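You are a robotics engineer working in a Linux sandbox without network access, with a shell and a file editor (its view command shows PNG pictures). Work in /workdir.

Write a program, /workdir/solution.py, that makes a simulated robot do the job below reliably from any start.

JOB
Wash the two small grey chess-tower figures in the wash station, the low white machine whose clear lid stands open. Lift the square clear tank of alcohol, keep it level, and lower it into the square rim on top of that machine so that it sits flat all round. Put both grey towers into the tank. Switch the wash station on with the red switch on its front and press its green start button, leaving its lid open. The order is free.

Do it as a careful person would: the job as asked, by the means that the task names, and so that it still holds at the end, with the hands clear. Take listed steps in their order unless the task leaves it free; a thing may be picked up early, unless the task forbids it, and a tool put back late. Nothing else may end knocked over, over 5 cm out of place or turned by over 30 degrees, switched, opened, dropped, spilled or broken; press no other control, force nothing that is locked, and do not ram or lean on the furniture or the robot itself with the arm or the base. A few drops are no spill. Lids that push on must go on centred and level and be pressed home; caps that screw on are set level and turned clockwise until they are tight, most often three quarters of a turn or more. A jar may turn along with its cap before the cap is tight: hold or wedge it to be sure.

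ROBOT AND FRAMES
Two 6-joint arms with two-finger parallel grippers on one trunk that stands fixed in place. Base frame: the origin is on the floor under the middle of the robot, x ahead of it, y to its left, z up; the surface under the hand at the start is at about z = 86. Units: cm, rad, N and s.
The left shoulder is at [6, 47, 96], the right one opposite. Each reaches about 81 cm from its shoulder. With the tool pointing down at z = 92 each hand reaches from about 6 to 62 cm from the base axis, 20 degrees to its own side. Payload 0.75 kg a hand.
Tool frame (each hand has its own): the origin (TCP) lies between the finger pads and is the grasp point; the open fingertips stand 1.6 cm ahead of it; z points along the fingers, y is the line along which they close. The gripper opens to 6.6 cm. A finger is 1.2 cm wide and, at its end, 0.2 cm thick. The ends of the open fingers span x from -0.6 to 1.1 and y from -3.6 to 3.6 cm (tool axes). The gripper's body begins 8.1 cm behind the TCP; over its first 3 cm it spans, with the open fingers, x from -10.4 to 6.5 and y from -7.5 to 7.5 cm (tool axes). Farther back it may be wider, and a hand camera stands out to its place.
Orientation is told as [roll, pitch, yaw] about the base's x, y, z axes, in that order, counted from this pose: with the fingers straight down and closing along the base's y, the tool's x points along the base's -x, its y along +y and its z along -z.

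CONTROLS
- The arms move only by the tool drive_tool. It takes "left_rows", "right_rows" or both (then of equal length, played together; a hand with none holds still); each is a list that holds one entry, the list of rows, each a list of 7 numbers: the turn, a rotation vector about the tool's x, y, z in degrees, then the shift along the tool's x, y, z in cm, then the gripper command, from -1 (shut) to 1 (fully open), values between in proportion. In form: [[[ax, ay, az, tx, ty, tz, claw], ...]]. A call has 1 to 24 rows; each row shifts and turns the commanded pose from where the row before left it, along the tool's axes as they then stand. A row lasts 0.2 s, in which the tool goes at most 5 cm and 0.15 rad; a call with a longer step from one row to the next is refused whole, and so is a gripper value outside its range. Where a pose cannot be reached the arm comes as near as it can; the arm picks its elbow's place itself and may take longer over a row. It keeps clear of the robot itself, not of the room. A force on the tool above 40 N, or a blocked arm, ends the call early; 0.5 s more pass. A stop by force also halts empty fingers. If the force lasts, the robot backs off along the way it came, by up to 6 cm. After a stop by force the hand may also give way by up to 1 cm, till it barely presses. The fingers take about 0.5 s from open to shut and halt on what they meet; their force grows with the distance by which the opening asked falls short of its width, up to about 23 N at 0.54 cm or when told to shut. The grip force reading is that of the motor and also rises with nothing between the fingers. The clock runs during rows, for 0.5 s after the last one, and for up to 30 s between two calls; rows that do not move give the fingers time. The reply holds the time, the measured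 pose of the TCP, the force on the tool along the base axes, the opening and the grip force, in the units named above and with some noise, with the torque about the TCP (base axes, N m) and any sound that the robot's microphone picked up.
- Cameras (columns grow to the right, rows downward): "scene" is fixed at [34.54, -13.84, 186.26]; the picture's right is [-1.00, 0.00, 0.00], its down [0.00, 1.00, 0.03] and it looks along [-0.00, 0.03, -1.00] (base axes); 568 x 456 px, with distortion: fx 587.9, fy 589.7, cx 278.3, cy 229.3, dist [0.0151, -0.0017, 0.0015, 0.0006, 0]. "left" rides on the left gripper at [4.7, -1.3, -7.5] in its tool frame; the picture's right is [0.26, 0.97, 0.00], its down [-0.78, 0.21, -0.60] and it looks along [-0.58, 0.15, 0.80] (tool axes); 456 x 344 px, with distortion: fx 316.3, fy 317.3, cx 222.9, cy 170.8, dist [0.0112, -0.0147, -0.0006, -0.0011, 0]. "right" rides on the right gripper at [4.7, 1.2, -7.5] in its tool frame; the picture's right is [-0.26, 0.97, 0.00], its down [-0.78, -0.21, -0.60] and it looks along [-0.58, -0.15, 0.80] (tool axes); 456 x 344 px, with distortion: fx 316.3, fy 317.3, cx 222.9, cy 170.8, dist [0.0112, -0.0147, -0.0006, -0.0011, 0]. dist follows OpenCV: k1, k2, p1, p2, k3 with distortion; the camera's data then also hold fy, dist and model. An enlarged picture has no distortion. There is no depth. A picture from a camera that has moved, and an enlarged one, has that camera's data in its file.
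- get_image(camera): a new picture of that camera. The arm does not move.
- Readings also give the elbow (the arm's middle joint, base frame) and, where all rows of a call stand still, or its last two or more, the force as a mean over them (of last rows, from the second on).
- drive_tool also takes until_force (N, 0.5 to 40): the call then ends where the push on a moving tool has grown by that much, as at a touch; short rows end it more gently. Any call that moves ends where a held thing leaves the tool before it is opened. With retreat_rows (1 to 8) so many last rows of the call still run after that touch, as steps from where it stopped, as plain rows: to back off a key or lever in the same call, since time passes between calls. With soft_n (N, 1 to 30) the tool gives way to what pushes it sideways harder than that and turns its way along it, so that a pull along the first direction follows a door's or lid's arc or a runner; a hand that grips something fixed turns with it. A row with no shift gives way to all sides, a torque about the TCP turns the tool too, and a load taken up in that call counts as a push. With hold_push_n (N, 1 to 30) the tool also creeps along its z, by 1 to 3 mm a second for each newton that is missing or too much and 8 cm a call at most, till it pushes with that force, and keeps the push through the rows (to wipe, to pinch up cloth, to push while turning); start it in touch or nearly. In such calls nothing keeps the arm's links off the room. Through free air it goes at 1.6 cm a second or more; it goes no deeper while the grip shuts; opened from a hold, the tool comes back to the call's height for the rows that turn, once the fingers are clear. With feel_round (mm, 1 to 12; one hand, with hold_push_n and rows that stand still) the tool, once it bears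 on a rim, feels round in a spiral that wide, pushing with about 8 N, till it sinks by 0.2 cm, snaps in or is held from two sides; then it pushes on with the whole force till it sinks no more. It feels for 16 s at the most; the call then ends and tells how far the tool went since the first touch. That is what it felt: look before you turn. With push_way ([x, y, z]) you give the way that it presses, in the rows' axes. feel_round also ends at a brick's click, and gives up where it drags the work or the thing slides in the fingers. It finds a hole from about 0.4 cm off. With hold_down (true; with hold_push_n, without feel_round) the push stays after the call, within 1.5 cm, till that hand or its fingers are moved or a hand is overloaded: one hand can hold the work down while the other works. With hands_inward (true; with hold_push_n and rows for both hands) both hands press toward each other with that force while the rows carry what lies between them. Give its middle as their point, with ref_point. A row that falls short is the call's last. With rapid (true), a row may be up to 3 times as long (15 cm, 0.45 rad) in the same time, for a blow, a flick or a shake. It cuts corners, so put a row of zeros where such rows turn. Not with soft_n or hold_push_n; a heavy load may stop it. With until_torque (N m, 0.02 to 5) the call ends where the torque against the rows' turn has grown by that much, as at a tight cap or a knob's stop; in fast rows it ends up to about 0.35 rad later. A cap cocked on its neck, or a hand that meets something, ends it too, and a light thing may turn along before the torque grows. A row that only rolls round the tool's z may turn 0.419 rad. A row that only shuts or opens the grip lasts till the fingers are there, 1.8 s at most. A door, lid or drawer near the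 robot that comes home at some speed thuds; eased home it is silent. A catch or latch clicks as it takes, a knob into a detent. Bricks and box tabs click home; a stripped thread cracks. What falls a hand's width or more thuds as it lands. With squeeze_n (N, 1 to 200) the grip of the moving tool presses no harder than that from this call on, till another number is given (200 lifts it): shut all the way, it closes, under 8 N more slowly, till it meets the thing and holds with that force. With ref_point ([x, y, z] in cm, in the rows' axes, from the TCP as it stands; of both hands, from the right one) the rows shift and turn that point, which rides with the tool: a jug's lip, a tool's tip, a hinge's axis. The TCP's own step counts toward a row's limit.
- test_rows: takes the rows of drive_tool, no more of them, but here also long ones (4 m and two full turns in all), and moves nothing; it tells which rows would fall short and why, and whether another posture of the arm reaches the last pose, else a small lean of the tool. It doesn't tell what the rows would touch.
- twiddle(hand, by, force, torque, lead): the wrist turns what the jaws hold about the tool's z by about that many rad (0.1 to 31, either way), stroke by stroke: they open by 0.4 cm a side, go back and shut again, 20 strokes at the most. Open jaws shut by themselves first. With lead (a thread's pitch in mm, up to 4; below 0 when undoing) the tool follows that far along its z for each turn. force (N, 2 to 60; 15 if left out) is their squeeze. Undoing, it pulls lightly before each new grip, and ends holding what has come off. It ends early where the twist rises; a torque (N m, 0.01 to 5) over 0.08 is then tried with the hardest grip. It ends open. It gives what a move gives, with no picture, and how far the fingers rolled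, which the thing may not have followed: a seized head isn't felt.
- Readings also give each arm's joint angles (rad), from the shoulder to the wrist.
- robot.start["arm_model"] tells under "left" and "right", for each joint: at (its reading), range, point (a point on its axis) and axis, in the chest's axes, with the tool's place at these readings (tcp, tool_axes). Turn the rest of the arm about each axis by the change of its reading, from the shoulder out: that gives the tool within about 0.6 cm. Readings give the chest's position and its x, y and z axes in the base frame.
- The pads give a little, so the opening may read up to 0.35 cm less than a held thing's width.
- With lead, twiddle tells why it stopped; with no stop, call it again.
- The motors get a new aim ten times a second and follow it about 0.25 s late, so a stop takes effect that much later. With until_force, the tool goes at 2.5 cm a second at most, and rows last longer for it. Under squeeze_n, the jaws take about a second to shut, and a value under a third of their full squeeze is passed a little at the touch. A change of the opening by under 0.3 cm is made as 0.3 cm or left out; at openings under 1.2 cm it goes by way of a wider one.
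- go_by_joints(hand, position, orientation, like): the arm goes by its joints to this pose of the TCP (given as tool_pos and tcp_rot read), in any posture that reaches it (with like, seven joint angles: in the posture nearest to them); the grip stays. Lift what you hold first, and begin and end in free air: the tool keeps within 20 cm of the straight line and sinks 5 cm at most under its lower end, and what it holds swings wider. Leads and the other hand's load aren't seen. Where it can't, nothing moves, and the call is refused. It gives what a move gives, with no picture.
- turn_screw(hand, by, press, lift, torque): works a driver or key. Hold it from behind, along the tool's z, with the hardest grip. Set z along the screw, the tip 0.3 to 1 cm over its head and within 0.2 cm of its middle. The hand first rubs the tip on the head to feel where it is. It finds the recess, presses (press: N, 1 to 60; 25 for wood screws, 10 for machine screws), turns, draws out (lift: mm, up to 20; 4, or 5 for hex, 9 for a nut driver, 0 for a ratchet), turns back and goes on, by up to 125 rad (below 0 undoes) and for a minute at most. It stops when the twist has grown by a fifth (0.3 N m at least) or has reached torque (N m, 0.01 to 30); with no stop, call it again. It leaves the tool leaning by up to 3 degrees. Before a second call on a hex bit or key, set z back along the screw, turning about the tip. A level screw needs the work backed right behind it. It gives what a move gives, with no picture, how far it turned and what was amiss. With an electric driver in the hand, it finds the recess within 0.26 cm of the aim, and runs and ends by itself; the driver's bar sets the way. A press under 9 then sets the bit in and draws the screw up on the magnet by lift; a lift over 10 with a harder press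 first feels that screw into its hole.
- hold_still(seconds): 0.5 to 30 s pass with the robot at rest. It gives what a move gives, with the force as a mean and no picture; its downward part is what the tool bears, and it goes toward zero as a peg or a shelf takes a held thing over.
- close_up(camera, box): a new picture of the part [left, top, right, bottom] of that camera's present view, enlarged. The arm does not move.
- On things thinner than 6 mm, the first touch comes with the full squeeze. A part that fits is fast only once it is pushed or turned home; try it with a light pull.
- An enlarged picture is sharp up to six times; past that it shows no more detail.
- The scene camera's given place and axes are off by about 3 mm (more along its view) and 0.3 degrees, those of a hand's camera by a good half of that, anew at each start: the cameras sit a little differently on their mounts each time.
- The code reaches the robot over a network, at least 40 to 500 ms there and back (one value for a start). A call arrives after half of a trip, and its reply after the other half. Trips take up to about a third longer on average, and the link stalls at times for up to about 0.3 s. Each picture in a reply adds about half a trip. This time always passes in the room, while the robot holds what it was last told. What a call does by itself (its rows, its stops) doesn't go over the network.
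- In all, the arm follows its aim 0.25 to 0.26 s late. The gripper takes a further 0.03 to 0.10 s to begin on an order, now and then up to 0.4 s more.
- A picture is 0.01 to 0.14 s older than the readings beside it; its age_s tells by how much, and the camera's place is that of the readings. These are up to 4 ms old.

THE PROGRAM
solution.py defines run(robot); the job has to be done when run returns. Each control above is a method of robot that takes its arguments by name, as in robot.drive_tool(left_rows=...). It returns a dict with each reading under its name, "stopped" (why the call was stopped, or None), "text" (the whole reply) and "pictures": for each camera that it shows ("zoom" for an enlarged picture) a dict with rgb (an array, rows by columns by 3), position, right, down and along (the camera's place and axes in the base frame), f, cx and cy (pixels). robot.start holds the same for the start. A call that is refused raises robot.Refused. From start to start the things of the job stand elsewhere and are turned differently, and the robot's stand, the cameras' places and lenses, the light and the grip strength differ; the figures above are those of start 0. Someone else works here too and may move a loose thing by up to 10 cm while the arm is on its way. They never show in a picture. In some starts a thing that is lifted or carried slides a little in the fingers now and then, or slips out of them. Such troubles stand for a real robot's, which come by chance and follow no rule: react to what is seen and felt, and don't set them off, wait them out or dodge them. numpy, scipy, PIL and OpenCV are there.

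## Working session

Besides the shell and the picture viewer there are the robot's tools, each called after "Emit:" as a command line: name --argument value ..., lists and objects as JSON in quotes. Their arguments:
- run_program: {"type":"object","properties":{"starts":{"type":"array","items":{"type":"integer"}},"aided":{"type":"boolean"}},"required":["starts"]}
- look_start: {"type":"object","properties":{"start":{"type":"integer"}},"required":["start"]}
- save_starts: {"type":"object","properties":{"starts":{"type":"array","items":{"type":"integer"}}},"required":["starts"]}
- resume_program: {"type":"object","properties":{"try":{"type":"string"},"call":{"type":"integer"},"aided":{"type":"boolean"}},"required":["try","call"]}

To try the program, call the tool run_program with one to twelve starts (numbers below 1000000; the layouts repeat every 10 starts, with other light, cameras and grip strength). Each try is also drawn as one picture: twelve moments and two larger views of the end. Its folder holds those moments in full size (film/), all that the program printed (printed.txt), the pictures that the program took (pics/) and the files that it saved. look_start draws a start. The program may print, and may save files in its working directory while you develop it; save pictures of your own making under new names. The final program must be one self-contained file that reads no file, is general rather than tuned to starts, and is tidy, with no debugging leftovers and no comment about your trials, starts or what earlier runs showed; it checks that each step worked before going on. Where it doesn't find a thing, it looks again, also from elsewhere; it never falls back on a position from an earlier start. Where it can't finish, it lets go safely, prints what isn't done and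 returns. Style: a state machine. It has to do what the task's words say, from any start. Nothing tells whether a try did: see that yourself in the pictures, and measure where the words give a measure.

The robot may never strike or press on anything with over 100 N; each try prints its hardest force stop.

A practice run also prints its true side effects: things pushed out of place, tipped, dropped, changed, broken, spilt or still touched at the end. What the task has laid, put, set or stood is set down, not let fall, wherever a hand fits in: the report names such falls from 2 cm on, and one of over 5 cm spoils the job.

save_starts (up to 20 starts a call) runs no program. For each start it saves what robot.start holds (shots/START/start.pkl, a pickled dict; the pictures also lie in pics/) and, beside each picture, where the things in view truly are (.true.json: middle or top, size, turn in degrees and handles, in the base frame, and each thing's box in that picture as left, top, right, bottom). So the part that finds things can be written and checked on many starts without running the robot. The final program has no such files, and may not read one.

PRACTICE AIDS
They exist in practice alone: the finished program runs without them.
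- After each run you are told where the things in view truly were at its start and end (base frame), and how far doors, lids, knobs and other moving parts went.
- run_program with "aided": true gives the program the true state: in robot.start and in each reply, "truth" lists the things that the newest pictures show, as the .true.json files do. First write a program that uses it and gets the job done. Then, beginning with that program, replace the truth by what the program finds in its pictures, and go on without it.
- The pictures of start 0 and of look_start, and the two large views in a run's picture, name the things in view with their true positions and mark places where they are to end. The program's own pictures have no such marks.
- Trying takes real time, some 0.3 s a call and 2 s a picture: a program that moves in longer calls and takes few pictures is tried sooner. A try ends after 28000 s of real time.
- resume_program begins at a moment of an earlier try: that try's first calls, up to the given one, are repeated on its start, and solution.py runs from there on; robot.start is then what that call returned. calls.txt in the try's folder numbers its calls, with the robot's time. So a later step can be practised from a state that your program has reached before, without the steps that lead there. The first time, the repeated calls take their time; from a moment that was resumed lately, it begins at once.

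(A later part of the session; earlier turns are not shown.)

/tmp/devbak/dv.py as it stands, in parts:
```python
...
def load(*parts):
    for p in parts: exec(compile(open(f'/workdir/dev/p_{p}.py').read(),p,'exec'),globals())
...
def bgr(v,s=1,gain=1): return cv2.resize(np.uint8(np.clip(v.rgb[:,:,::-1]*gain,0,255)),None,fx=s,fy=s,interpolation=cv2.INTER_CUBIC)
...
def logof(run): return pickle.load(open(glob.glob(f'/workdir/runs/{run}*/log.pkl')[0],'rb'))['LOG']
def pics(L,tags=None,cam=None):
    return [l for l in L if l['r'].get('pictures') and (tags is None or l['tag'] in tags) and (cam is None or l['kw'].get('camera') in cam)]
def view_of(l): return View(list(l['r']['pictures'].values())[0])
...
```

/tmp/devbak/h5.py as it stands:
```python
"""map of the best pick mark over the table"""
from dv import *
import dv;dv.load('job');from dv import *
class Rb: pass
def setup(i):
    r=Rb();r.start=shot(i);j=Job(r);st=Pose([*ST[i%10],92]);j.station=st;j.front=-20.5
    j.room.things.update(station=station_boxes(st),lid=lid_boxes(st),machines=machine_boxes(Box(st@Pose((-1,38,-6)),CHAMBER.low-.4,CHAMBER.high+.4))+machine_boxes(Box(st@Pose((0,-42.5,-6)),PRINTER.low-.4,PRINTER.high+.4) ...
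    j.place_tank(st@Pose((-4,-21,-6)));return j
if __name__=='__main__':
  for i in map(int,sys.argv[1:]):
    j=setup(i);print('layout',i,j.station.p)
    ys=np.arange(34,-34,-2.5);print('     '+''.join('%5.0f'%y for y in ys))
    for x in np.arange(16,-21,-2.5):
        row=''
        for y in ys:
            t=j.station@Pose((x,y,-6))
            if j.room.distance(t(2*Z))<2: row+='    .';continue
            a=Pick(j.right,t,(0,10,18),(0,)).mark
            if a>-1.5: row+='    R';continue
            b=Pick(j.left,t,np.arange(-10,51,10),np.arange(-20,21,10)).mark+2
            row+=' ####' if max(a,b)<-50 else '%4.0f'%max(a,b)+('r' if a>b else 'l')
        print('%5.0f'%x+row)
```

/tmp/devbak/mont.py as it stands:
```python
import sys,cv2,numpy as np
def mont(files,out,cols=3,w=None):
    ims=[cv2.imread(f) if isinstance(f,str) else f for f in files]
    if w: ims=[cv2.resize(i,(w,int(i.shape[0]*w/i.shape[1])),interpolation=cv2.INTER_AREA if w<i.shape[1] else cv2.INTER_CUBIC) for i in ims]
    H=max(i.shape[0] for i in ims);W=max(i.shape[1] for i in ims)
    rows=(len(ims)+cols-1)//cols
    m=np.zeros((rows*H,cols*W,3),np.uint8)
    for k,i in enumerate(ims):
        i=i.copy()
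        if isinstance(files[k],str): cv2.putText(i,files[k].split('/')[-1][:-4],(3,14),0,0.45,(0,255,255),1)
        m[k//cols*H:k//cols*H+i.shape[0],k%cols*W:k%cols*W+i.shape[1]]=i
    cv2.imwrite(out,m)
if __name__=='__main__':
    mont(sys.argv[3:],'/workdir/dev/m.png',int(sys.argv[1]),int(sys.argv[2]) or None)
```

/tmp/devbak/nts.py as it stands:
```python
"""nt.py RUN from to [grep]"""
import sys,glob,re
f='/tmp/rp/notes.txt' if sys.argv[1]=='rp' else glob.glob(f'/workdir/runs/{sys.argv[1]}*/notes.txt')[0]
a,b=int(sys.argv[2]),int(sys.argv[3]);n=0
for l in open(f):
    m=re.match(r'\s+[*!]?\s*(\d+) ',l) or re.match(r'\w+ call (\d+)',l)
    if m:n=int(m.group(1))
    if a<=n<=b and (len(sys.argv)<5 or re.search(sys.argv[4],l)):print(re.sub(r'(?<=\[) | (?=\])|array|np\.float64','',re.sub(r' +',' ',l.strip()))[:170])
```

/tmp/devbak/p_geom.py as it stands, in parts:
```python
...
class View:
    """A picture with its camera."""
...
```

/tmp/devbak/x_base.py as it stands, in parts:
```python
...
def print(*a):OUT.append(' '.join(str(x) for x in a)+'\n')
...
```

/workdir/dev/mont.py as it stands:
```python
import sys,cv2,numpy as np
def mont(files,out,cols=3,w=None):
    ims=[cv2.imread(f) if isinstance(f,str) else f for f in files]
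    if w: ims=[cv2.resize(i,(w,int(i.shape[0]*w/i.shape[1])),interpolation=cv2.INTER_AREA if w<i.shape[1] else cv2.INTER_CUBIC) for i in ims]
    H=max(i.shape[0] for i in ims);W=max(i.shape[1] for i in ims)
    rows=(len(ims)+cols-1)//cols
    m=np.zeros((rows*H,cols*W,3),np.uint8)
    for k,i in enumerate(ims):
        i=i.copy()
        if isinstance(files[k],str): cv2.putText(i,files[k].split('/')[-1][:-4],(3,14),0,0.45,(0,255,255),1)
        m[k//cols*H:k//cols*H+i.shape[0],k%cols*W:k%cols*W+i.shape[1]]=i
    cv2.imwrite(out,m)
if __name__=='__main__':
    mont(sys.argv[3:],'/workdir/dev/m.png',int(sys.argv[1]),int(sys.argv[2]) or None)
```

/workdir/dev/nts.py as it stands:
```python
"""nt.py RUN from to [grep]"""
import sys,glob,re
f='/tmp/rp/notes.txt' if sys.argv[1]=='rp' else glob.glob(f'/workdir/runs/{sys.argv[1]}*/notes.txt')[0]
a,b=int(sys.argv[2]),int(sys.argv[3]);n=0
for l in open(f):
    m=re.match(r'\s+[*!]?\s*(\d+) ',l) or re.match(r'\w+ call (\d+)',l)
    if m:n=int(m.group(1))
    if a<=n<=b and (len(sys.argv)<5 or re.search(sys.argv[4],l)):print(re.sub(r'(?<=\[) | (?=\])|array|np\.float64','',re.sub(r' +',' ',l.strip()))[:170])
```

```bash
cd /workdir/dev; sed -n 301,600p p_job.py; cat build.py x_dbg.py
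```

```text
        """The left hand stands the tower where the right one can take it."""
        self.failures[self.part] += self.relayed
        self.relayed = True
        self.set_tower_down(plan_relay(self.pick, self.right, self.station, self.front), 4, ROUND_TOWER)
        return self.survey_towers

    def dunk_tower(self):
        dunk = plan_dunk(self.pick, self.tank)
        self.hover_over_tank(dunk.shifted(10 * Z))
        if not self.set_tower_down(dunk, 10, OFF_TOWER):
            raise Trouble("the tower left the fingers early")
        self.dunked, self.relayed = self.dunked + 1, False
        return self.survey_towers

    # -------- the tank

    def survey_tank(self):
        if self.tank is self.seat:
            return self.regrip_tank
        self.find(self.find_tank, "the tank is")
        self.home = self.tank
        self.face_station(self.left)
        return self.grip_tank

    def grip_tank(self):
        self.grip, self.seat = plan_wall_grip(self.right, self.tank, self.station)
        self.right.opening = FULL_GAP
        self.hover_over_tank(self.tank @ self.grip @ TANK_HOVER)
        self.pinch_wall(self.tank)
        self.check_tank()
        return self.lift_tank

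    def regrip_tank(self):
        """Takes the tank again where it stands askew on the rim."""
        self.park(self.right)
        self.face_station(self.left)
        tank = self.watch_loose_tank()
        self.right.travel(tank @ self.grip @ TANK_HOVER)
        self.right.reach(tank @ self.grip @ TANK_HOVER, 0.3)
        self.pinch_wall(tank)
        return self.seat_tank if self.lift_off_rim() else self.release_tank

    def pinch_wall(self, tank):
        arm = self.right
        arm.opening = ROUND_WALL
        if not arm.reach(tank @ self.grip):
            raise Trouble("the fingers do not get round the tank's wall")
        arm.set_fingers(0)
        if not 0.12 < arm.gap < 0.45:
            self.let_go(arm, ROUND_WALL, -8 * arm.pose.R[:, 2])
            raise Trouble("the tank's wall is not between the fingers")
        held = arm.pose.inv() @ tank
        self.droop = Pose(R=about(X, DROOP * np.sign(held.p[1])))
        self.set_hold(self.droop @ held)
        self.gap_limit = arm.gap + 0.155
        self.room.things.update(tank=[], washing=[])

    def set_hold(self, hold):
        self.hold, self.right.load = hold, hold(TANK.corners())

    def carried(self):
        return self.right.pose @ self.hold

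    def move_tank(self, pose, within, tries, step):
        self.right.reach(pose @ self.hold.inv(), within, tries, step=step, degrees=1.0)

    def holds_tank(self):
        """A tank that has slid down pries the fingers farther apart."""
        return 0.12 < self.right.gap < self.gap_limit + 0.02 * self.failures[SEATING]

    def lift_tank(self):
        for height, tries in zip(np.linspace(4, BODY_HEIGHT + CARRY_HEIGHT, 4), (1, 1, 1, 3)):
            self.move_tank(self.home.shifted(height * Z), 0.5, tries, 0.4)
            if not self.holds_tank():
                raise Trouble("the tank slid in the fingers")
            self.gap_limit = min(self.gap_limit, self.right.gap + 0.045)
        return self.carry_tank

    def carry(self, end):
        """Where the arm stops on its own strain, it sinks a little, and goes on lower."""
        arm = self.right
        for sunk in (0, 1.0, 1.6):
            way = plan_carry(self.room, self.carried(), end.shifted(-sunk * Z)) @ self.hold.inv()
            way = way.nudged(-arm.drift.at(arm.posture(way)))
            arrived = arm.drive(list(way[1:].nudged(arm.aim.minus(way[0]))))
            if arm.gap < 0.12:
                raise Trouble("the tank left the fingers")
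            if arrived:
                return
        raise Trouble("the tank did not get to its place")

    def beyond_seat(self, height):
        """The tank a little beyond the seat, with the corner that is nearest to the arm dipped."""
        axes = self.station.R
        return self.seat.nudged(np.r_[axes @ (BEYOND, BEYOND, height), axes @ np.radians([DIP, -DIP, 0])])

    def carry_tank(self):
        self.carry(self.beyond_seat(ARRIVAL_HEIGHT).shifted(self.station.R @ (-1, -1, 0)))
        return self.seat_tank

    def watch_tank(self, guesses, spread):
        """The tank's pose over the rim, as the left hand's camera sees it from one place or another."""
        around = self.station(grid((-9.5, 9.5), (-9.5, 9.5), (0, guesses[0].p[2] - self.station.p[2] + 9)))
        for shift in (None, 2 * Z - 2 * X, 0 * Z):
            if shift is not None:
                self.face_station(self.left, shift)
            seen = sight_tank_over_rim(self.left.look(around), self.station, guesses, spread, self.right)
            if seen:
                return seen
        raise Trouble("the tank is not seen over the rim")

    def watch_loose_tank(self):
        return self.watch_tank([self.seat], spread_of(0.5, 0.6, 2.5, 2))

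    def measure_hold(self, spread, slides):
        """How the tank hangs in the fingers, where it may have slid down by about one of the slides.
        A tilt toward the camera hardly shows, so that part of the sighting is mostly left out."""
        seen = self.watch_tank([self.carried().shifted(-slide * Z) for slide in slides], spread)
        across = unit(np.cross(Z, seen.p - self.left.pose.p))
        unsure = across * (across @ seen.minus(self.carried())[3:])
        self.set_hold(self.right.pose.inv() @ seen.nudged(np.r_[0, 0, 0, -0.75 * unsure], seen(5 * Z)))

    def seated(self, within):
        """Tells whether all corners of the tank's bottom are inside the rim, and within this height of the seat."""
        off = self.seat.inv() @ self.watch_loose_tank()
        return np.abs(off.p[:2]).max() < 0.55 and off(square(TANK_HALF, 0, 1))[:, 2].max() < within

    def seat_tank(self):
        """Dips one corner into the rim, draws it into the rim's corner, and lets the tank down."""
        arm = self.right
        for _ in range(3):
            self.measure_hold(spread_of(0.5, 1.0, 2, 2), (0, 2.5))
            self.move_tank(self.beyond_seat(HOVER_HEIGHT), 0.3, 3, 0.4)
            self.measure_hold(spread_of(0.3, 0.3, 1, 1), (0,))
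            self.move_tank(self.beyond_seat(HOVER_HEIGHT), 0.25, 2, 0.3)
            self.sag[3:] = arm.aim.minus(arm.reading)[3:]
            self.move_tank(self.beyond_seat(0.8), 0.3, 1, 0.2)
            arm.push(self.station.R @ (-1, -1, 0) * (BEYOND + 0.3), 0.15)
            self.move_upright(self.seat, np.zeros(6), self.droop)
            if self.seated(1.05) or not self.lift_off_rim():
                return self.release_tank
        raise Trouble("the tank does not go into the rim")

    def move_upright(self, place, lead, droop=Pose()):
        """One move, to the height and the tilt of the place. The arm is too near its stretch here to overshoot."""
        arm = self.right
        aim = (place @ self.hold.inv() @ droop).nudged(lead - arm.drift.at(arm.q))
        return arm.push(aim.minus(arm.aim) * [0, 0, 1, 1, 1, 1], 0.25, 1.0)

    def lift_off_rim(self):
        """Tells whether the tank came free; if not, it is let down again."""
        if self.move_upright(self.beyond_seat(HOVER_HEIGHT), self.sag) and self.holds_tank():
            return True
        self.feel_tank_down(self.seat)
        return False

    def feel_tank_down(self, place):
        """Lowers the tank, however it hangs, till the arm no longer sags, and unwinds the hand as the load goes."""
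        arm = self.right
        rest = (place @ self.hold.inv() @ self.droop).nudged(-arm.drift.at(arm.q))
        borne = 0
        while borne < 1:
            borne = 1 if arm.aim.p[2] < rest.p[2] else np.clip(1 + (arm.reading.p[2] - arm.aim.p[2]) / 1.2, 0, 1)
            if not arm.push(np.r_[-0.7 * Z * (borne < 1), borne * rest.minus(arm.aim)[3:]], 0.35, 1.5):
                break

    def let_tank_go(self, place):
        self.hold = None
        self.let_go(self.right, ROUND_WALL, -8 * self.right.pose.R[:, 2])
        self.place_tank(place)

    def tank_near(self, place):
        return np.linalg.norm((self.carried().p - place.p)[:2]) < 4

    def put_tank_back(self):
        """Onto the table where it stood, unless it is over the rim and does not come free of it."""
        held, place = self.right.gap > 0.12, self.home
        if held and not self.tank_near(self.home):
            rise = max(self.seat.p[2] + 3.5 - self.carried().p[2], 0)
            self.move_tank(self.carried().shifted(rise * Z), 0.5, 2, 0.4)
        if self.tank_near(self.seat) and not (held and self.carried().p[2] > self.seat.p[2] + 2.3):
            place = self.seat
        elif held:
            if not self.tank_near(self.home):
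                self.carry(self.home.shifted((BODY_HEIGHT + CARRY_HEIGHT) * Z))
            self.move_tank(self.home.shifted(3.5 * Z), 0.4, 1, 0.5)
        if held:
            self.feel_tank_down(place)
        self.let_tank_go(place)

    def release_tank(self):
        self.let_tank_go(self.seat)
        self.park(self.right)
        if not self.seated(0.75):
            raise Trouble("the tank sits on the rim's edge")
        self.park()
        if self.lost and self.tower_left_behind():
            self.done.discard(LOADING)
            self.failures[LOADING] = ATTEMPTS
        return self.succeed()

    def tower_left_behind(self):
        """One that fell beside the tank may have been hidden by it."""
        view = self.overhead()
        self.room.hide(view, "station", "machines")
        return self.find_loose_towers(self.overhead, view, 0)

    # -------- the controls

    def sight_panel(self, spread):
        view = self.right.look()
        fit = fit_panel(view, self.station, spread, self.right.pose.p)
        if fit.share < 0.55 or fit.visible.sum() < 35:
            raise Trouble("the front panel is not made out")
        return view, fit

    def read_panel(self):
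        """How far the switch is slid, and what the display says."""
        self.right.opening = FULL_GAP
        self.right.travel(self.look_pose(self.right, PANEL_LOOK))
        view, fit = self.sight_panel(spread_of(1.0, 1.0, 3, 3))
        self.right.learn(self.station, fit)
        return switch_slid(view, fit.pose), message(view, fit.pose)

    def face_control(self, place):
        """Brings the TCP near this place of the station, and returns the station's pose as seen from there."""
        hover = self.station @ Pose(place, AT_PANEL) @ PANEL_HOVER
        self.right.travel(hover)
        self.right.reach(hover, 0.4)
        return self.sight_panel(spread_of(0.35, 0.35, 0.8, 0.8))[1].pose

    def is_on(self):
        """The display is lit, and the switch, unless it is hidden, stands at ON."""
        slid, text = self.read_panel()
        return bool(text) and (slid is None or slid > SWITCH_TRAVEL - 0.5)

    def switch_on(self):
        """Slides the switch with the inner face of an open finger."""
        arm = self.right
        self.park(self.left)
        if not self.is_on():
            place = SWITCH_OFF + (-1.1, 2.35 - FULL_GAP / 2, 0.9)
            panel = self.face_control(place)
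            length = 3.6 + 0.3 * self.failures[self.part]
            stroke = [panel @ Pose(place - y * Y, AT_PANEL) for y in np.linspace(0, length, 7)]
            if not (arm.reach(stroke[0]) and arm.reach(stroke[2])):
                raise Trouble("the finger does not get beside the switch")
            for pose in stroke[3:] + stroke[4:5]:
                arm.reach(pose, 0.1, 1, step=0.2)
            arm.back_off(7)
            if not self.is_on():
                raise Trouble("the switch is not at ON")
        return self.succeed()

    def press_start(self):
        """Presses the button with the shut fingertips until it clicks."""
        arm = self.right
        place = BUTTON_FACE + (-2.6, 0, 0.85)
        arm.opening = FULL_GAP
        panel = self.face_control(place)
        start = panel @ Pose(place, AT_PANEL)
        arm.set_fingers(0)
        if not arm.reach(start):
            raise Trouble("the fingers do not get before the button")
        clicked = False
        for _ in range(16):
            moving = arm.push(0.3 * panel.R[:, 0], 0.15)
            clicked = "click" in arm.heard
            if clicked and moving:
                arm.push(0.15 * panel.R[:, 0], 0.15)
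            if clicked or not moving or panel.inv()(arm.pose.p)[0] > place[0] + 2.6:
                break
        arm.reach(start, 0.5, 1)
        arm.back_off(7)
        _, text = self.read_panel()
        if text == "NO TANK" and SEATING in self.done:
            self.done.remove(SEATING)
            raise Trouble("the station does not feel the tank")
        if not clicked and text in ("", "READY"):
            raise Trouble("the button gave no answer")
        return self.succeed()


def run(robot):
    Job(robot).run()
"""build.py [clean] [extra files]: writes ../solution.py"""
import sys,re
parts='head geom edge station arm room scene tank panel plan job'.split()
s=''.join(open(f'/workdir/dev/p_{p}.py').read() for p in parts)
if 'clean' not in sys.argv:
    job=open('/workdir/dev/p_job.py').read()
    states=[m for m in 'recover finish orient survey_towers fetch_tower relay_tower dunk_tower survey_tank grip_tank lift_tank carry_tank seat_tank release_tank regrip_tank switch_on press_start calibrate_arms'.split() if f'def {m}(' in job]
    s+=f'\nSTATES={states}\n'+open('/workdir/dev/x_dbg.py').read()+''.join(open(f).read() for f in sys.argv[1:] if f.endswith('.py'))
open('/workdir/solution.py','w').write(s);compile(s,'solution','exec');print(len(s.split('\n')),'lines')


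# ================================================================ development wrapper
import pickle, sys, io, traceback, time
np.set_printoptions(precision=2, suppress=True, linewidth=200)
LOG, OUT, BRIEF, FITS = [], [], [], []
def note(*a):
    OUT.append(' '.join(str(x) for x in a) + '\n')
def print(*a):
    note('>>>', *a); BRIEF.append(' '.join(str(x) for x in a)[:160] + '\n')
class Spy:
    def __init__(s, robot):
        s.robot = robot; s.start = robot.start; s.Refused = robot.Refused; s.tag = ''; s.last = robot.start; s.known = {}; s.n = 0; s.pics = 0
        s.truth = {}; s.see(robot.start)
    def see(s, r):
        for t in r.get('truth', []):
            s.truth[t['name']] = t
            if not any(w in t['name'] for w in ('wash', 'tower')): continue
            now = (t.get('centre'), t.get('tilt'), t.get('yaw') if 'tank' in t['name'] or t['name'] == 'wash station' else 0, t.get('now'))
            if s.known.get(t['name']) != now and (t['name'] in s.known or 'station ' not in t['name']): note('     *', s.n, t['name'], now)
            s.known[t['name']] = now
    def __getattr__(s, name):
        def call(**kw):
            r = getattr(s.robot, name)(**kw); s.n += 1
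            if 'left_tool_pos' in r: s.last = {k: v for k, v in r.items() if k not in ('pictures', 'truth')}
            LOG.append(dict(tag=s.tag, call=name, kw=kw, r=r, last=s.last, n=s.n))
            ex = [l for l in r['text'].split('\n') if l and not l.startswith(('t:', 'left_', 'right_', 'chest', 'right joints', 'left joints', 'stops so far'))]
            if name == 'drive_tool' and (ex or r['stopped']):
                note('   !', s.n, s.tag, r['t'], r['stopped'], ex)
                if r['stopped'] or 'click' not in str(ex): BRIEF.append(f"! {s.n} {s.tag} {r['stopped']} {ex}"[:170] + '\n')
            if r.get('pictures'): s.pics += 1; s.see(r)
            return r
        return call
SPY = None
def overlay(fit, txt):
    view = fit.sights[0].view
    im = np.uint8(np.clip(view.rgb[:, :, ::-1] * np.where(view.free, 1.15, .7)[..., None], 0, 255)).copy()
    px = np.vstack([view.project(g.frame(fit.pose)(g.found.points)) for g in fit.sights])
    for u, h, v in zip(px, fit.hit, fit.visible):
        if v: cv2.circle(im, tuple(np.int32(u * 16).tolist()), 16, (0, 200, 0) if h else (0, 0, 255), -1, cv2.LINE_AA, 4)
    cv2.putText(im, txt, (3, im.shape[0] - 6), 0, .5, (0, 255, 255), 1)
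    FITS.append((SPY.n, txt, cv2.imencode('.jpg', im, [1, 88])[1]))
def watch_fit(name):
    f = globals()[name]
    def g(view, guess, *a, **k):
        fit = f(view, guess, *a, **k); d = fit.pose.minus(guess)
        if name != 'fit_tower' or guess.tilt < 45 or fit.share > .55:
            note('   ', SPY.n, name, '%.2f/%d' % (fit.share, fit.visible.sum()), 'at', fit.pose.p, 'moved', d[:3], np.degrees(d[3:]).round(1))
            overlay(fit, '%d %s %.2f/%d' % (SPY.n, name[4:], fit.share, fit.visible.sum()))
        return fit
    globals()[name] = g
for name in 'fit_station refit_station fit_tank fit_tower fit_tank_over_rim fit_panel'.split(): watch_fit(name)
def watch(owner, name, after):
    f = getattr(owner, name) if owner else globals()[name]
    def g(*a, **k):
        r = f(*a, **k); after(r, *a, **k); return r
    g.__name__ = name
    if owner: setattr(owner, name, g)
    else: globals()[name] = g
def arm_note(what):
    def after(r, a, *args, **k):
        e = a.reading.minus(a.aim); L = SPY.last
        extra = 'miss %s' % args[0].minus(a.pose)[:3] if what == 'reach' else ''
        note('   ', SPY.n, a.side[0], what, r if r is not None else '', 'at', a.pose.p, extra, 'lag', e[:3].round(1), 'F', L[a.side + '_contact_force'], 'gap', a.gap, 'slack %.0f' % a.chain.slack(a.reading), 'clear %.1f' % a.clearance(a.q))
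    return after
for name in ('reach', 'travel', 'set_fingers'): watch(Arm, name, arm_note(name))
_push = Arm.push
def push(a, *args, **k):
    r = _push(a, *args, **k)
    if sys._getframe(1).f_code.co_name != 'reach': arm_note('push')(r, a)
    return r
Arm.push = push
watch(Arm, 'learn', lambda r, a, *_: note('    drift', a.side, a.drift.at(a.q)[:3], np.degrees(a.drift.at(a.q)[3:]).round(1)))
watch(Pick, '__init__', lambda r, p, *_: note('    pick', p.arm.side, 'mark %.1f' % p.mark, 'lean', p.lean, 'bank', p.bank, 'heading %.0f' % wrapped(p.pose.yaw - 180, 360)))
watch(None, 'towers_in_tank', lambda r, v, k: note('    in tank', [k.inv()(p)[:2] for p in r]))
watch(None, 'spot_towers', lambda r, *_, **k: note('    spots', [p[:2] for p in r]))
watch(None, 'find_machines', lambda r, v, s, f: note('    front', f, 'machines', [(s.inv()(m.pose.p)[:2], m.high[2]) for m in r]))
watch(None, 'plan_wall_grip', lambda r, *_: note('    grip', r[0].p, r[0].R[:, 2], 'seat yaw', r[1].yaw))
watch(None, 'changed_area', lambda r, *_: note('    changed', r))
watch(None, 'switch_slid', lambda r, *_: note('    slid', r))
watch(None, 'message', lambda r, *_: note('    text', r))
watch(Job, 'watch_tank', lambda r, j, *_: note('    tank over seat', j.station.inv()(r.p), np.degrees(r.minus(j.seat)[3:]).round(1), 'middle', r(5 * Z) - j.station.p))
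def extra(r, j, g, s):
    j.overhead(round_about(j.station(6 * Z), 14))
    LOG[-2]['meta'] = dict(station=(j.station.p, j.station.R), guess=(g[0].p, g[0].R), spread=s, seen=(r.p, r.R), seat=(j.seat.p, j.seat.R), left=(j.left.pose.p, j.left.pose.R), right=(j.right.pose.p, j.right.pose.R))
watch(Job, 'watch_tank', extra)
def staged(name):
    f = getattr(Job, name)
    def g(self, *a):
        SPY.tag = name; note(name, 'call', SPY.n, 't', SPY.last.get('t')); return f(self, *a)
    g.__name__ = name; setattr(Job, name, g)
for name in STATES: staged(name)
def run(robot):
    global SPY
    SPY = Spy(robot); t0 = time.process_time()
    try: main(SPY)
    except Exception: print(traceback.format_exc()[-160:]); note(traceback.format_exc())
    finally:
        if type(robot).__name__ != 'R': pickle.dump(dict(LOG=LOG, start=SPY.start), open('log.pkl', 'wb'))
        pickle.dump(FITS, open('fits.pkl', 'wb')); open('notes.txt', 'w').write(''.join(OUT))
        sys.stdout.write(''.join(BRIEF[:12]) + f"t {SPY.last.get('t')} calls {SPY.n} pics {SPY.pics} cpu {time.process_time()-t0:.0f}\n")
def main(robot): Job(robot).run()
```

```bash
cd /workdir/dev; cat dv.py h5.py k1.py; ls ../runs | tail -15; ls ../shots | tr '\n' ' '
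```

```text
import sys,pickle,json,glob,time
sys.path.insert(0,'/workdir/dev')
from mont import mont
def load(*parts):
    for p in parts: exec(compile(open(f'/workdir/dev/p_{p}.py').read(),p,'exec'),globals())
import os;load(*[p for p in 'head geom edge station arm room scene tank panel plan'.split() if os.path.exists(f'/workdir/dev/p_{p}.py')])
np.set_printoptions(precision=2,suppress=True,linewidth=200)
R0=np.diag([-1.,1.,-1.])
def tool_of(r,side): return Pose(r[side+'_tool_pos'],Rotation.from_euler('xyz',r[side+'_tcp_rot']).as_matrix()@R0)
def show(view,fits,s=1.5,txt=''):
    im=cv2.resize(np.uint8(view.rgb[:,:,::-1]*np.where(view.free,1,.6)[...,None]),None,fx=s,fy=s,interpolation=cv2.INTER_CUBIC)
    for f in fits:
        px=np.vstack([view.project(g.frame(f.pose)(g.found.points))+(0 if g.view is view else 1e4) for g in f.sights])
        for u,h,v in zip(px,f.hit,f.visible):
            if v:cv2.circle(im,tuple(np.int32(((u+.5)*s-.5)*16)),16,(0,200,0) if h else (0,0,255),-1,cv2.LINE_AA,4)
    cv2.putText(im,txt,(3,im.shape[0]-6),0,.5,(0,255,255),1)
    return im
def openmask(v,side):
    for poly in ([(0,165),(122,114),(145,145),(100,344),(0,344)],[(318,64),(456,70),(456,344),(450,344),(318,106)]):
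        P=np.array(poly)
        if side=='left':P=np.stack([446-P[:,0],P[:,1]],1);P[P[:,0]==446,0]=456
        cv2.fillPoly(v.free,[np.int32(P)],0)
ST={0:(51,-8),1:(51,-8),2:(51,-8),4:(51,-8),7:(51,-8),3:(46,-3),5:(46,-8),8:(46,-8),6:(56,-13),9:(51,-13)}
TW={0:[(32.7,16),(37.3,6.9)],1:[(34.6,5.7),(48.7,15.4)],2:[(35.9,-6.7),(37,14.6)],3:[(30.2,4.6),(41.9,11.9)],4:[(31.9,-3.3),(51.8,8.5)],5:[(32.1,10.8),(50.3,10.4)],6:[(42.4,5.2),(56.3,3.9)],7:[(32,-4.5),(36,14.8)],8:[(28.2,15),(56.3,11.5)],9:[(44.7,10.4),(51.5,2.5)]}
def shot(i): return pickle.load(open(f'/workdir/shots/{i}/start.pkl','rb'))
def bgr(v,s=1,gain=1): return cv2.resize(np.uint8(np.clip(v.rgb[:,:,::-1]*gain,0,255)),None,fx=s,fy=s,interpolation=cv2.INTER_CUBIC)
def line(im,v,a,b,s=1,col=(0,255,0)):
    u=v.project(np.linspace(a,b,8));cv2.polylines(im,[np.int32(((u+.5)*s-.5)*16)],False,col,1,cv2.LINE_AA,4)
def dot(im,v,p,s=1,col=(0,255,0),r=1.2):
    for u in v.project(np.reshape(p,(-1,3))):cv2.circle(im,tuple(np.int32(((u+.5)*s-.5)*16).tolist()),int(r*16),col,-1,cv2.LINE_AA,4)
def wire(im,v,box,s=1,col=(0,255,0)):
    c=box.corners()
    for i in range(8):
        for k in(1,2,4):
            if not i&k:line(im,v,c[i],c[i|k],s,col)
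def logof(run): return pickle.load(open(glob.glob(f'/workdir/runs/{run}*/log.pkl')[0],'rb'))['LOG']
def pics(L,tags=None,cam=None):
    return [l for l in L if l['r'].get('pictures') and (tags is None or l['tag'] in tags) and (cam is None or l['kw'].get('camera') in cam)]
def view_of(l): return View(list(l['r']['pictures'].values())[0])
def sheet(P,cols=4,w=456,gain=1.2):
    ims=[]
    for l in P:
        im=bgr(view_of(l),1,gain);cv2.putText(im,f"{l['n']} {l['tag']}",(3,14),0,.5,(0,255,255),1);ims.append(im)
    mont(ims,'/workdir/dev/m.png',cols,w)
"""map of the best pick mark over the table"""
from dv import *
import dv;dv.load('job');from dv import *
class Rb:
    class Refused(Exception): pass
def setup(i):
    r=Rb();r.start=shot(i);j=Job(r);st=Pose([*ST[i%10],92]);j.station=st;j.front=-20.5
    j.room.things.update(station=station_boxes(st),lid=lid_boxes(st),machines=machine_boxes(Box(st@Pose((-1,38,-6)),CHAMBER.low-.4,CHAMBER.high+.4))+machine_boxes(Box(st@Pose((0,-42.5,-6)),PRINTER.low-.4,PRINTER.high+.4)))
    j.place_tank(st@Pose((-4,-21,-6)));return j
if __name__=='__main__':
  for i in map(int,sys.argv[1:]):
    j=setup(i);print('layout',i,j.station.p)
    ys=np.arange(34,-34,-2.5);print('     '+''.join('%5.0f'%y for y in ys))
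    for x in np.arange(16,-21,-2.5):
        row=''
        for y in ys:
            t=j.station@Pose((x,y,-6))
            if j.room.distance(t(2*Z))<2: row+='    .';continue
            a=Pick(j.right,t,(0,10,18),(0,)).mark
            if a>-1.5: row+='    R';continue
            b=Pick(j.left,t,np.arange(-10,51,10),np.arange(-20,21,10)).mark+2
            row+=' ####' if max(a,b)<-50 else '%4.0f'%max(a,b)+('r' if a>b else 'l')
        print('%5.0f'%x+row)
"""pick marks over where towers can be moved to (within 10 cm of where they start)"""
from h5 import *
def mark(j,t):
    a=Pick(j.right,t,(0,10,18),(0,)).mark
    if a>-1.5: return a,'R'
    b=Pick(j.left,t,np.arange(-10,71,10),np.arange(-30,31,10)).mark+2
    return max(a,b),'r' if a>b else 'l'
for i in map(int,sys.argv[1:]):
    j=setup(i);print('layout',i,j.station.p,np.array(TW[i])-ST[i])
    ys=np.arange(33,-20,-2);print('   '+''.join('%4.0f'%y for y in ys))
    starts=np.vstack([np.array(TW[i])-ST[i],[(-17.5,12),(-17.5,-8)]])
    for x in np.arange(21,-20,-2):
        row=''
        for y in ys:
            t=j.station@Pose((x,y,-6))
            if j.room.distance(t(np.outer([.5,3,5],Z)),["table"]).min()<1.3 or np.linalg.norm(starts-(x,y),axis=1).min()>10: row+='   .';continue
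            m,w=mark(j,t)
            row+=' ###' if m<-50 else '   R' if w=='R' else '%3.0f'%abs(min(m,0))+w
        if row.strip(' .'):print('%3.0f'%x+row)
023_start25
023_start3
023_start9
024_start21
024_start4
025_start30
025_start31
025_start32
025_start33
025_start34
025_start35
025_start36
025_start37
025_start38
025_start39
0 1 10 11 12 13 14 15 16 17 18 19 2 3 4 5 6 7 8 9 
```

```bash
cd /workdir/dev; python nts.py 025_start35 0 25 | cut -c1-220 | head -40; ls ../runs/025_start35; ls ../runs/025_start35/pics | head
```

```text
* 0 wash tank ([42.0, -29.0, 91.0], 0, -180.0, None)
* 0 sticky tower figure ([32.1, 10.8, 88.6], 0, 0, None)
* 0 washed tower figure ([50.3, 10.4, 88.6], 0, 0, None)
* 0 wash station ([46.0, -8.0, 89.6], 0, -90.0, None)
orient call 0 t 0.0
1 l travel at [19.97 36.15 112.1] lag [-0. 0.2 0.1] F [3.6, -6.3, 9.4] gap 6.61 slack 22 clear 6.2
2 r travel at [20.07 -36.07 112.09] lag [0.1 -0.1 0.1] F [4.9, 6.6, 8.8] gap 6.61 slack 22 clear 6.2
3 fit_station 0.96/192 at [46.46 -8.13 92.] moved [-0.04 -0.63 -0.] [-0. 0. -0.2]
front -20.5 machines [(([-0.45, 37.25]), (20.4))]
4 fit_station 0.96/192 at [46.46 -8.13 92.] moved [0. -0. -0.] [-0. 0. -0.]
5 fit_tank 0.89/84 at [42.69 -28.87 86.] moved [0.79 -0.75 0.] [-0. 0. 0.3]
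in tank [([4.75, -5.]), ([4.75, 4.5])]
spots [([51.02, 10.86]), ([32.52, 11.41]), ([37.36, -41.6]), ([58.45, -14.17])]
6 fit_tower 0.79/70 at [50.99 10.18 86.] moved [-0.03 -0.68 -0.] [0. -0. -0.]
7 fit_tower 0.89/70 at [32.92 10.5 86.] moved [0.39 -0.91 -0.] [0. -0. -0.]
8 fit_tower 0.10/70 at [36.57 -40.69 86.] moved [-0.79 0.91 -0.] [0. -0. -0.]
9 l travel at [26.62 11.43 106.63] lag [-0.2 0.3 -0.1] F [-4.8, 11.4, -4.4] gap 6.61 slack 16 clear 6.2
10 fit_station 0.99/169 at [46.65 -8.04 92.33] moved [0.18 0.09 0.33] [0.7 -1.7 0.1]
drift left [0.27 0.1 0.01] [-0.7 1.6 -0.]
11 l travel at [19.86 36.31 112.08] lag [-0.1 0.3 0.1] F [5.9, -6.5, 6.8] gap 6.61 slack 22 clear 6.2
12 r travel at [31.19 -18.47 106.36] lag [-0. -0.3 -0.1] F [-8.3, -9.7, -5.6] gap 6.61 slack 15 clear 6.2
13 fit_station 1.00/180 at [47.15 -9.39 91.8] moved [0.69 -1.26 -0.2] [-3.6 -2.5 -1.5]
drift right [0.17 -0.02 0.28] [3.4 2.4 1.4]
14 r travel at [19.89 -36.05 111.99] lag [-0.1 -0. 0.1] F [5.4, 6.8, 7.0] gap 6.61 slack 22 clear 6.2
survey_towers call 14 t 24.5
15 fit_station 0.96/192 at [46.47 -8.13 92.] moved [0. -0. -0.] [-0. 0. 0.]
16 fit_tank 0.88/83 at [42.69 -28.87 86.] moved [0.79 -0.75 0.] [-0. 0. 0.3]
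in tank [([4.75, -5.]), ([4.75, 4.5])]
spots [([51.02, 10.85]), ([32.53, 11.41]), ([37.36, -41.6]), ([58.45, -14.17])]
17 fit_tower 0.80/70 at [50.99 10.17 86.] moved [-0.03 -0.69 -0.] [0. -0. -0.]
18 fit_tower 0.91/70 at [32.9 10.54 86.] moved [0.37 -0.87 -0.] [0. -0. -0.]
19 fit_tower 0.11/70 at [36.99 -40.78 86.] moved [-0.37 0.82 -0.] [0. -0. 0.]
fetch_tower call 19 t 24.5
pick right mark -127.1 lean 18.0 bank 0.0 heading 70
pick left mark -0.1 lean 0.0 bank 0.0 heading 110
21 l travel at [33.49 9.15 95.98] lag [0. 0.2 -0.] F [-10.8, 14.3, -1.6] gap 6.61 slack 10 clear 2.4
21 l reach True at [33.49 9.15 95.98] miss [-0.01 -0.21 0.02] lag [0. 0.2 -0.] F [-10.8, 14.3, -1.6] gap 6.61 slack 10 clear 2.4
* 22 sticky tower figure ([38.8, 11.5, 88.6], 0, 0, None)
22 fit_tower 0.00/70 at [32.9 10.54 86.] moved [0. 0. 0.] [0. 0. 0.]
>>> fetch_tower: the tower is not where it was
calls.txt
film
film.png
fits.pkl
log.pkl
notes.txt
pics
printed.txt
solution.py
000_left.json
000_left.png
000_right.json
000_right.png
000_scene.json
000_scene.png
004_scene.json
004_scene.png
005_scene.json
005_scene.png
```

```bash
cd /workdir/dev; cat > l1.py <<'E'
from dv import *
L=logof('025_start35')
P=pics(L,['orient'])
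print([(l['n'],l['kw']) for l in P])
S=pickle.load(open('/workdir/runs/025_start35/log.pkl','rb'))['start']
ims=[bgr(View(S['pictures'][c]),1,1.2) for c in ('scene','left','right')]+[bgr(view_of(l),1,1.2) for l in P if l['n'] in (3,10,13)]
mont(ims,'m.png',3,520)
print(S['pictures']['scene'].keys(), S['pictures']['scene']['position'],S['pictures']['scene']['right'],S['pictures']['scene']['along'])
E
python l1.py
```

```text
[(3, {'camera': 'scene'}), (4, {'camera': 'scene'}), (5, {'camera': 'scene', 'box': [138, 309, 318, 456]}), (6, {'camera': 'scene', 'box': [386, 218, 472, 302]}), (7, {'camera': 'scene', 'box': [310, 148, 386, 233]}), (8, {'camera': 'scene', 'box': [106, 404, 198, 456]}), (10, {'camera': 'left'}), (13, {'camera': 'right'})]
dict_keys(['position', 'right', 'down', 'along', 'f', 'cx', 'cy', 'fy', 'dist', 'model', 'age_s', 'rgb']) [ 48.7  -25.14 188.13] [0.75 0.67 0.  ] [-0.2   0.22 -0.95]
```

View /workdir/dev/m.png

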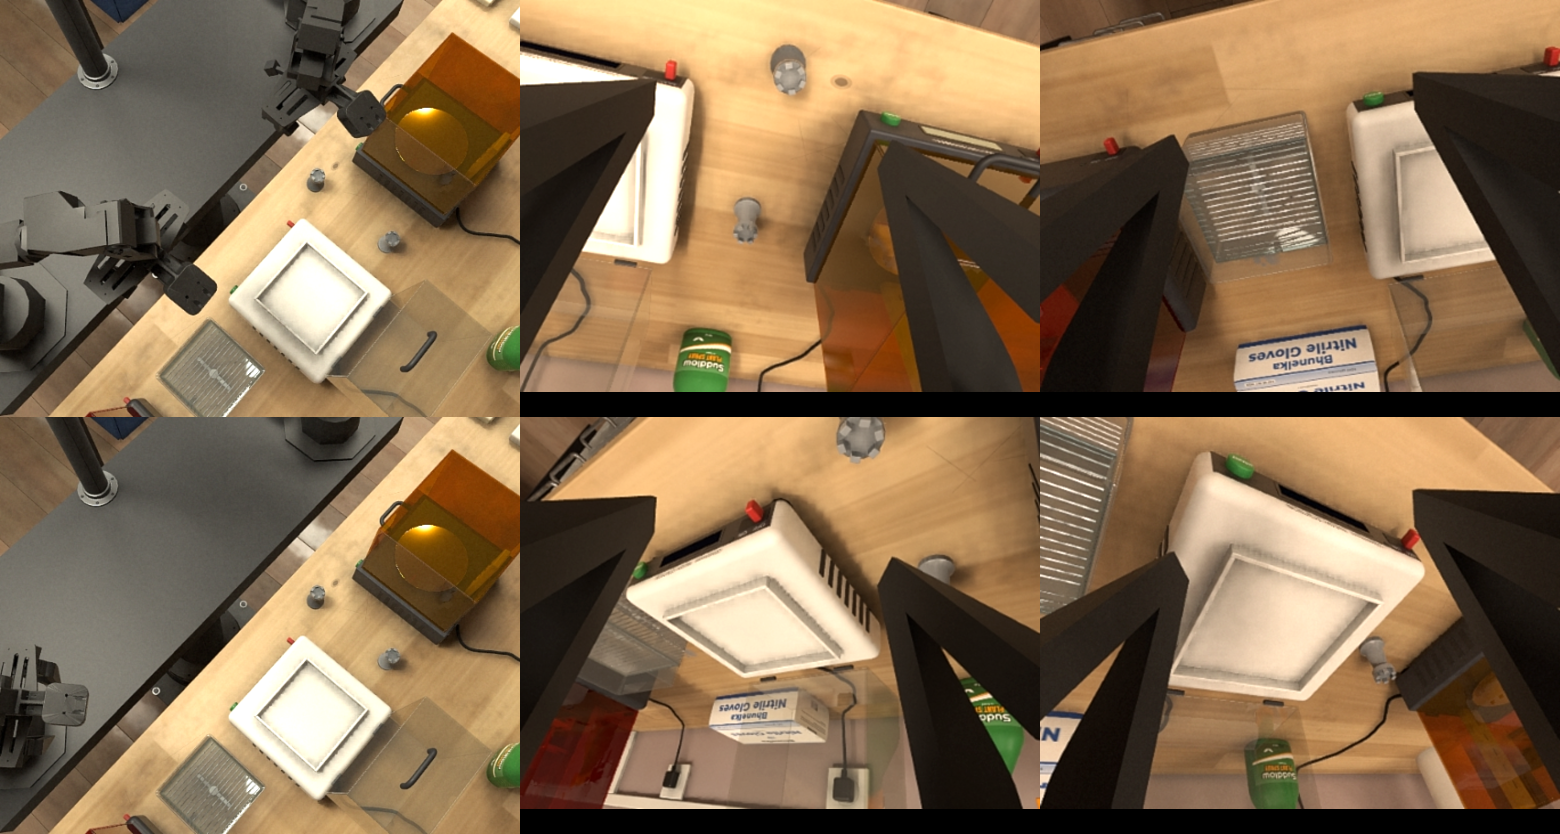

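Emit:
save_starts --starts '[100,101,102,103,104,105,106,107,108,109,110,111,112,113,114,115,116,117,118,119]'

```text
shots/100: start.pkl, pics/000_scene.true.json, pics/000_right.true.json, pics/000_left.true.json
shots/101: start.pkl, pics/000_scene.true.json, pics/000_right.true.json, pics/000_left.true.json
shots/102: start.pkl, pics/000_scene.true.json, pics/000_right.true.json, pics/000_left.true.json
shots/103: start.pkl, pics/000_scene.true.json, pics/000_right.true.json, pics/000_left.true.json
shots/104: start.pkl, pics/000_scene.true.json, pics/000_right.true.json, pics/000_left.true.json
shots/105: start.pkl, pics/000_scene.true.json, pics/000_right.true.json, pics/000_left.true.json
shots/106: start.pkl, pics/000_scene.true.json, pics/000_right.true.json, pics/000_left.true.json
shots/107: start.pkl, pics/000_scene.true.json, pics/000_right.true.json, pics/000_left.true.json
shots/108: start.pkl, pics/000_scene.true.json, pics/000_right.true.json, pics/000_left.true.json
shots/109: start.pkl, pics/000_scene.true.json, pics/000_right.true.json, pics/000_left.true.json
shots/110: start.pkl, pics/000_scene.true.json, pics/000_right.true.json, pics/000_left.true.json
shots/111: start.pkl, pics/000_scene.true.json, pics/000_right.true.json, pics/000_left.true.json
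shots/112: start.pkl, pics/000_scene.true.json, pics/000_right.true.json, pics/000_left.true.json
shots/113: start.pkl, pics/000_scene.true.json, pics/000_right.true.json, pics/000_left.true.json
shots/114: start.pkl, pics/000_scene.true.json, pics/000_right.true.json, pics/000_left.true.json
shots/115: start.pkl, pics/000_scene.true.json, pics/000_right.true.json, pics/000_left.true.json
shots/116: start.pkl, pics/000_scene.true.json, pics/000_right.true.json, pics/000_left.true.json
shots/117: start.pkl, pics/000_scene.true.json, pics/000_right.true.json, pics/000_left.true.json
shots/118: start.pkl, pics/000_scene.true.json, pics/000_right.true.json, pics/000_left.true.json
shots/119: start.pkl, pics/000_scene.true.json, pics/000_right.true.json, pics/000_left.true.json
```

```bash
cd /workdir/dev; cat j6.py; python j6.py 017 | cut -c1-200; cat k2.py k4.py | head -80
```

```text
"""natural moves of towers/tank: changes of truth on the table with no grip in between"""
from dv import *
tot=0;hit=set()
for f in sorted(glob.glob('/workdir/runs/0*/log.pkl')):
    run=f.split('/')[-2]
    if int(run[:3])<int(sys.argv[1]): continue
    try: D=pickle.load(open(f,'rb'))
    except Exception: continue
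    known={};tot+=1;s=np.array(ST[int(run.split('start')[1].split('_')[0])%10])
    for l in [dict(r=D['start'],n=0,tag='',last=D['start'])]+D['LOG']:
        for side in('left','right'):
            if l['last'][side+'_finger_gap']<3.5:
                for k in list(known):
                    if np.linalg.norm(known[k][:2]-l['last'][side+'_tool_pos'][:2])<9: known.pop(k)
        if min(l['last']['left_finger_gap'],l['last']['right_finger_gap'])<3.5: continue
        for t in l['r'].get('truth',[]):
            if 'tower' in t['name'] or t['name']=='wash tank':
                c=np.array(t['centre']);k=known.setdefault(t['name'],c)
                if np.linalg.norm(c-k)>.5:
                    if np.linalg.norm(c-k)>2.5 and k[2]<91.1: print(run,l['n'],l['tag'],t['name'][:6],k[:2]-s,'->',c[:2]-s,'by %.1f'%np.linalg.norm(c-k));hit.add(run)
                    known[t['name']]=c
print(len(hit),tot)
017_start0 57 fetch_tower sticky [-18.3  24. ] -> [-15.7  18.2] by 6.4
017_start0 58 fetch_tower sticky [-15.7  18.2] -> [-14.5  15.6] by 2.9
018_start2 24 fetch_tower sticky [-15.1   1.3] -> [-14.1  -4.7] by 6.1
018_start7 35 fetch_tower washed [-15.   22.8] -> [-15.8  25.8] by 3.1
018_start9 43 fetch_tower washed [-17.6  13.8] -> [-16.3  10.7] by 3.4
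018_start9 44 fetch_tower washed [-16.3  10.7] -> [-14.1   5.5] by 5.6
019_start14 37 fetch_tower washed [ 0.8 16.5] -> [ 5.1 21.7] by 6.7
019_start16 20 fetch_tower sticky [-13.6  18.2] -> [-14.4  13.2] by 5.1
019_start16 21 fetch_tower sticky [-14.4  13.2] -> [-15.1   8.6] by 4.7
019_start21 58 fetch_tower washed [-17.3  -8.2] -> [-12.9 -15.7] by 8.7
019_start25 38 fetch_tower sticky [-17.7  12.2] -> [-17.1   5.7] by 6.5
020_start20 20 fetch_tower washed [-13.7  14.9] -> [-6.  18.6] by 8.5
021_start13 20 fetch_tower sticky [-15.8   7.6] -> [-17.   14.4] by 6.9
022_start18 40 fetch_tower sticky [-17.5  12.4] -> [-14.6  17.3] by 5.7
022_start25 55 fetch_tower washed [ 4.3 18.4] -> [ 8.1 14.7] by 5.3
023_start3 18 fetch_tower sticky [-15.8   7.6] -> [-14.8  -0.4] by 8.1
024_start21 20 fetch_tower sticky [-16.4  13.7] -> [-14.4   7.2] by 6.8
025_start35 21 fetch_tower sticky [-13.9  18.8] -> [-7.8 19.4] by 6.1
025_start36 20 fetch_tower sticky [-13.6  18.2] -> [-10.7  17.3] by 3.0
025_start36 21 fetch_tower sticky [-10.7  17.3] -> [-7.3 16.3] by 3.5
025_start38 57 fetch_tower washed [10.3 19.5] -> [16.  16.6] by 6.4
025_start38 58 fetch_tower washed [16.  16.6] -> [18.5 15.4] by 2.8
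025_start39 21 fetch_tower washed [ 0.5 15.5] -> [ 5.7 14.8] by 5.2
025_start39 22 fetch_tower washed [ 5.7 14.8] -> [ 9.1 14.4] by 3.4
18 43
from h5 import *
def best(j,t):
    arm=j.left
    h,l,b=grid(np.arange(-70,61,5),np.arange(10,81,5),np.arange(-40,41,10)).T
    P=Pose(t(4.5*Z),leaning(h,l,b));q=arm.posture(P);sl=arm.chain.slack(P);lw=arm.chain.leeway(q)
    ok=(sl>1.5)&(lw>.03);c=np.full(len(h),-9.);c2=c.copy()
    if ok.any():
        c[ok]=arm.clearance(q[ok],ROUND_TOWER);H=(P@TOWER_HOVER)[ok];c2[ok]=arm.clearance(arm.posture(H),FULL_GAP)
    s=np.minimum(np.minimum(c,c2),(sl-1.5)/2);k=s.argmax()
    bones=j.room.distance(arm.chain.bones(q[k]))-LINK_RADIUS
    return 'h%4.0f l%3.0f b%4.0f slack %4.1f lee %.2f clear %4.1f hover %4.1f bones %4.1f(%d)'%(h[k],l[k],b[k],sl[k],lw[k],c[k],c2[k],bones.min(),bones.argmin())
for i,pts in ((8,[(11,19),(13,19),(15,19),(17,19),(19,19),(13,15),(16,15),(13,23),(16,23),(5,25),(5,24)]),(6,[(7,19),(9,17),(10,17),(5,23),(5,13.5),(0,13),(0,25)]),(1,[(-2,25),(-8,25),(3,24.5)])):
    j=setup(i)
    for x,y in pts: print(i,x,y,best(j,j.station@Pose((x,y,-6))),flush=True)
from h5 import *
def parts(j,a,P):
    q=a.posture(P);pts=np.vstack([HAND_SKIN, finger_points(ROUND_TOWER, 1), finger_points(ROUND_TOWER, -1)])
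    h=j.room.distance(P(pts),['table']);b=j.room.distance(a.chain.bones(q))
    return 'hand %.1f at %s bones %.1f (%d) at %s slack %.1f'%(h.min(),pts[h.argmin()],b.min(),b.argmin(),j.station.inv()(a.chain.bones(q)[b.argmin()]),a.chain.slack(P))
for i,(x,y) in ((8,(10.3,19.5)),(1,(-2.3,23.4)),(9,(-6.3,23.4)),(6,(.3,16.9))):
  for cx,cy in ((-1,38),(-.4,37.5),(-1.2,37),(-1.5,36.5)):
    j=setup(i);st=j.station
    j.room.things['machines']=machine_boxes(Box(st@Pose((cx,cy,-6)),CHAMBER.low-.4,CHAMBER.high+.4))
    t=st@Pose((x,y,-6));a=j.left
    p=Pick(a,t,np.arange(-10,71,10),np.arange(-30,31,10))
    print(i,cx,cy,f'mark {p.mark:.1f} lean {p.lean} bank {p.bank} head {wrapped(p.pose.yaw-180,360):.0f}',parts(j,a,p.pose))
```

Emit:
save_starts --starts '[120,121,122,123,124,125,126,127,128,129,130,131,132,133,134,135,136,137,138,139]'

```text
shots/120: start.pkl, pics/000_scene.true.json, pics/000_right.true.json, pics/000_left.true.json
shots/121: start.pkl, pics/000_scene.true.json, pics/000_right.true.json, pics/000_left.true.json
shots/122: start.pkl, pics/000_scene.true.json, pics/000_right.true.json, pics/000_left.true.json
shots/123: start.pkl, pics/000_scene.true.json, pics/000_right.true.json, pics/000_left.true.json
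shots/124: start.pkl, pics/000_scene.true.json, pics/000_right.true.json, pics/000_left.true.json
shots/125: start.pkl, pics/000_scene.true.json, pics/000_right.true.json, pics/000_left.true.json
shots/126: start.pkl, pics/000_scene.true.json, pics/000_right.true.json, pics/000_left.true.json
shots/127: start.pkl, pics/000_scene.true.json, pics/000_right.true.json, pics/000_left.true.json
shots/128: start.pkl, pics/000_scene.true.json, pics/000_right.true.json, pics/000_left.true.json
shots/129: start.pkl, pics/000_scene.true.json, pics/000_right.true.json, pics/000_left.true.json
shots/130: start.pkl, pics/000_scene.true.json, pics/000_right.true.json, pics/000_left.true.json
shots/131: start.pkl, pics/000_scene.true.json, pics/000_right.true.json, pics/000_left.true.json
shots/132: start.pkl, pics/000_scene.true.json, pics/000_right.true.json, pics/000_left.true.json
shots/133: start.pkl, pics/000_scene.true.json, pics/000_right.true.json, pics/000_left.true.json
shots/134: start.pkl, pics/000_scene.true.json, pics/000_right.true.json, pics/000_left.true.json
shots/135: start.pkl, pics/000_scene.true.json, pics/000_right.true.json, pics/000_left.true.json
shots/136: start.pkl, pics/000_scene.true.json, pics/000_right.true.json, pics/000_left.true.json
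shots/137: start.pkl, pics/000_scene.true.json, pics/000_right.true.json, pics/000_left.true.json
shots/138: start.pkl, pics/000_scene.true.json, pics/000_right.true.json, pics/000_left.true.json
shots/139: start.pkl, pics/000_scene.true.json, pics/000_right.true.json, pics/000_left.true.json
```

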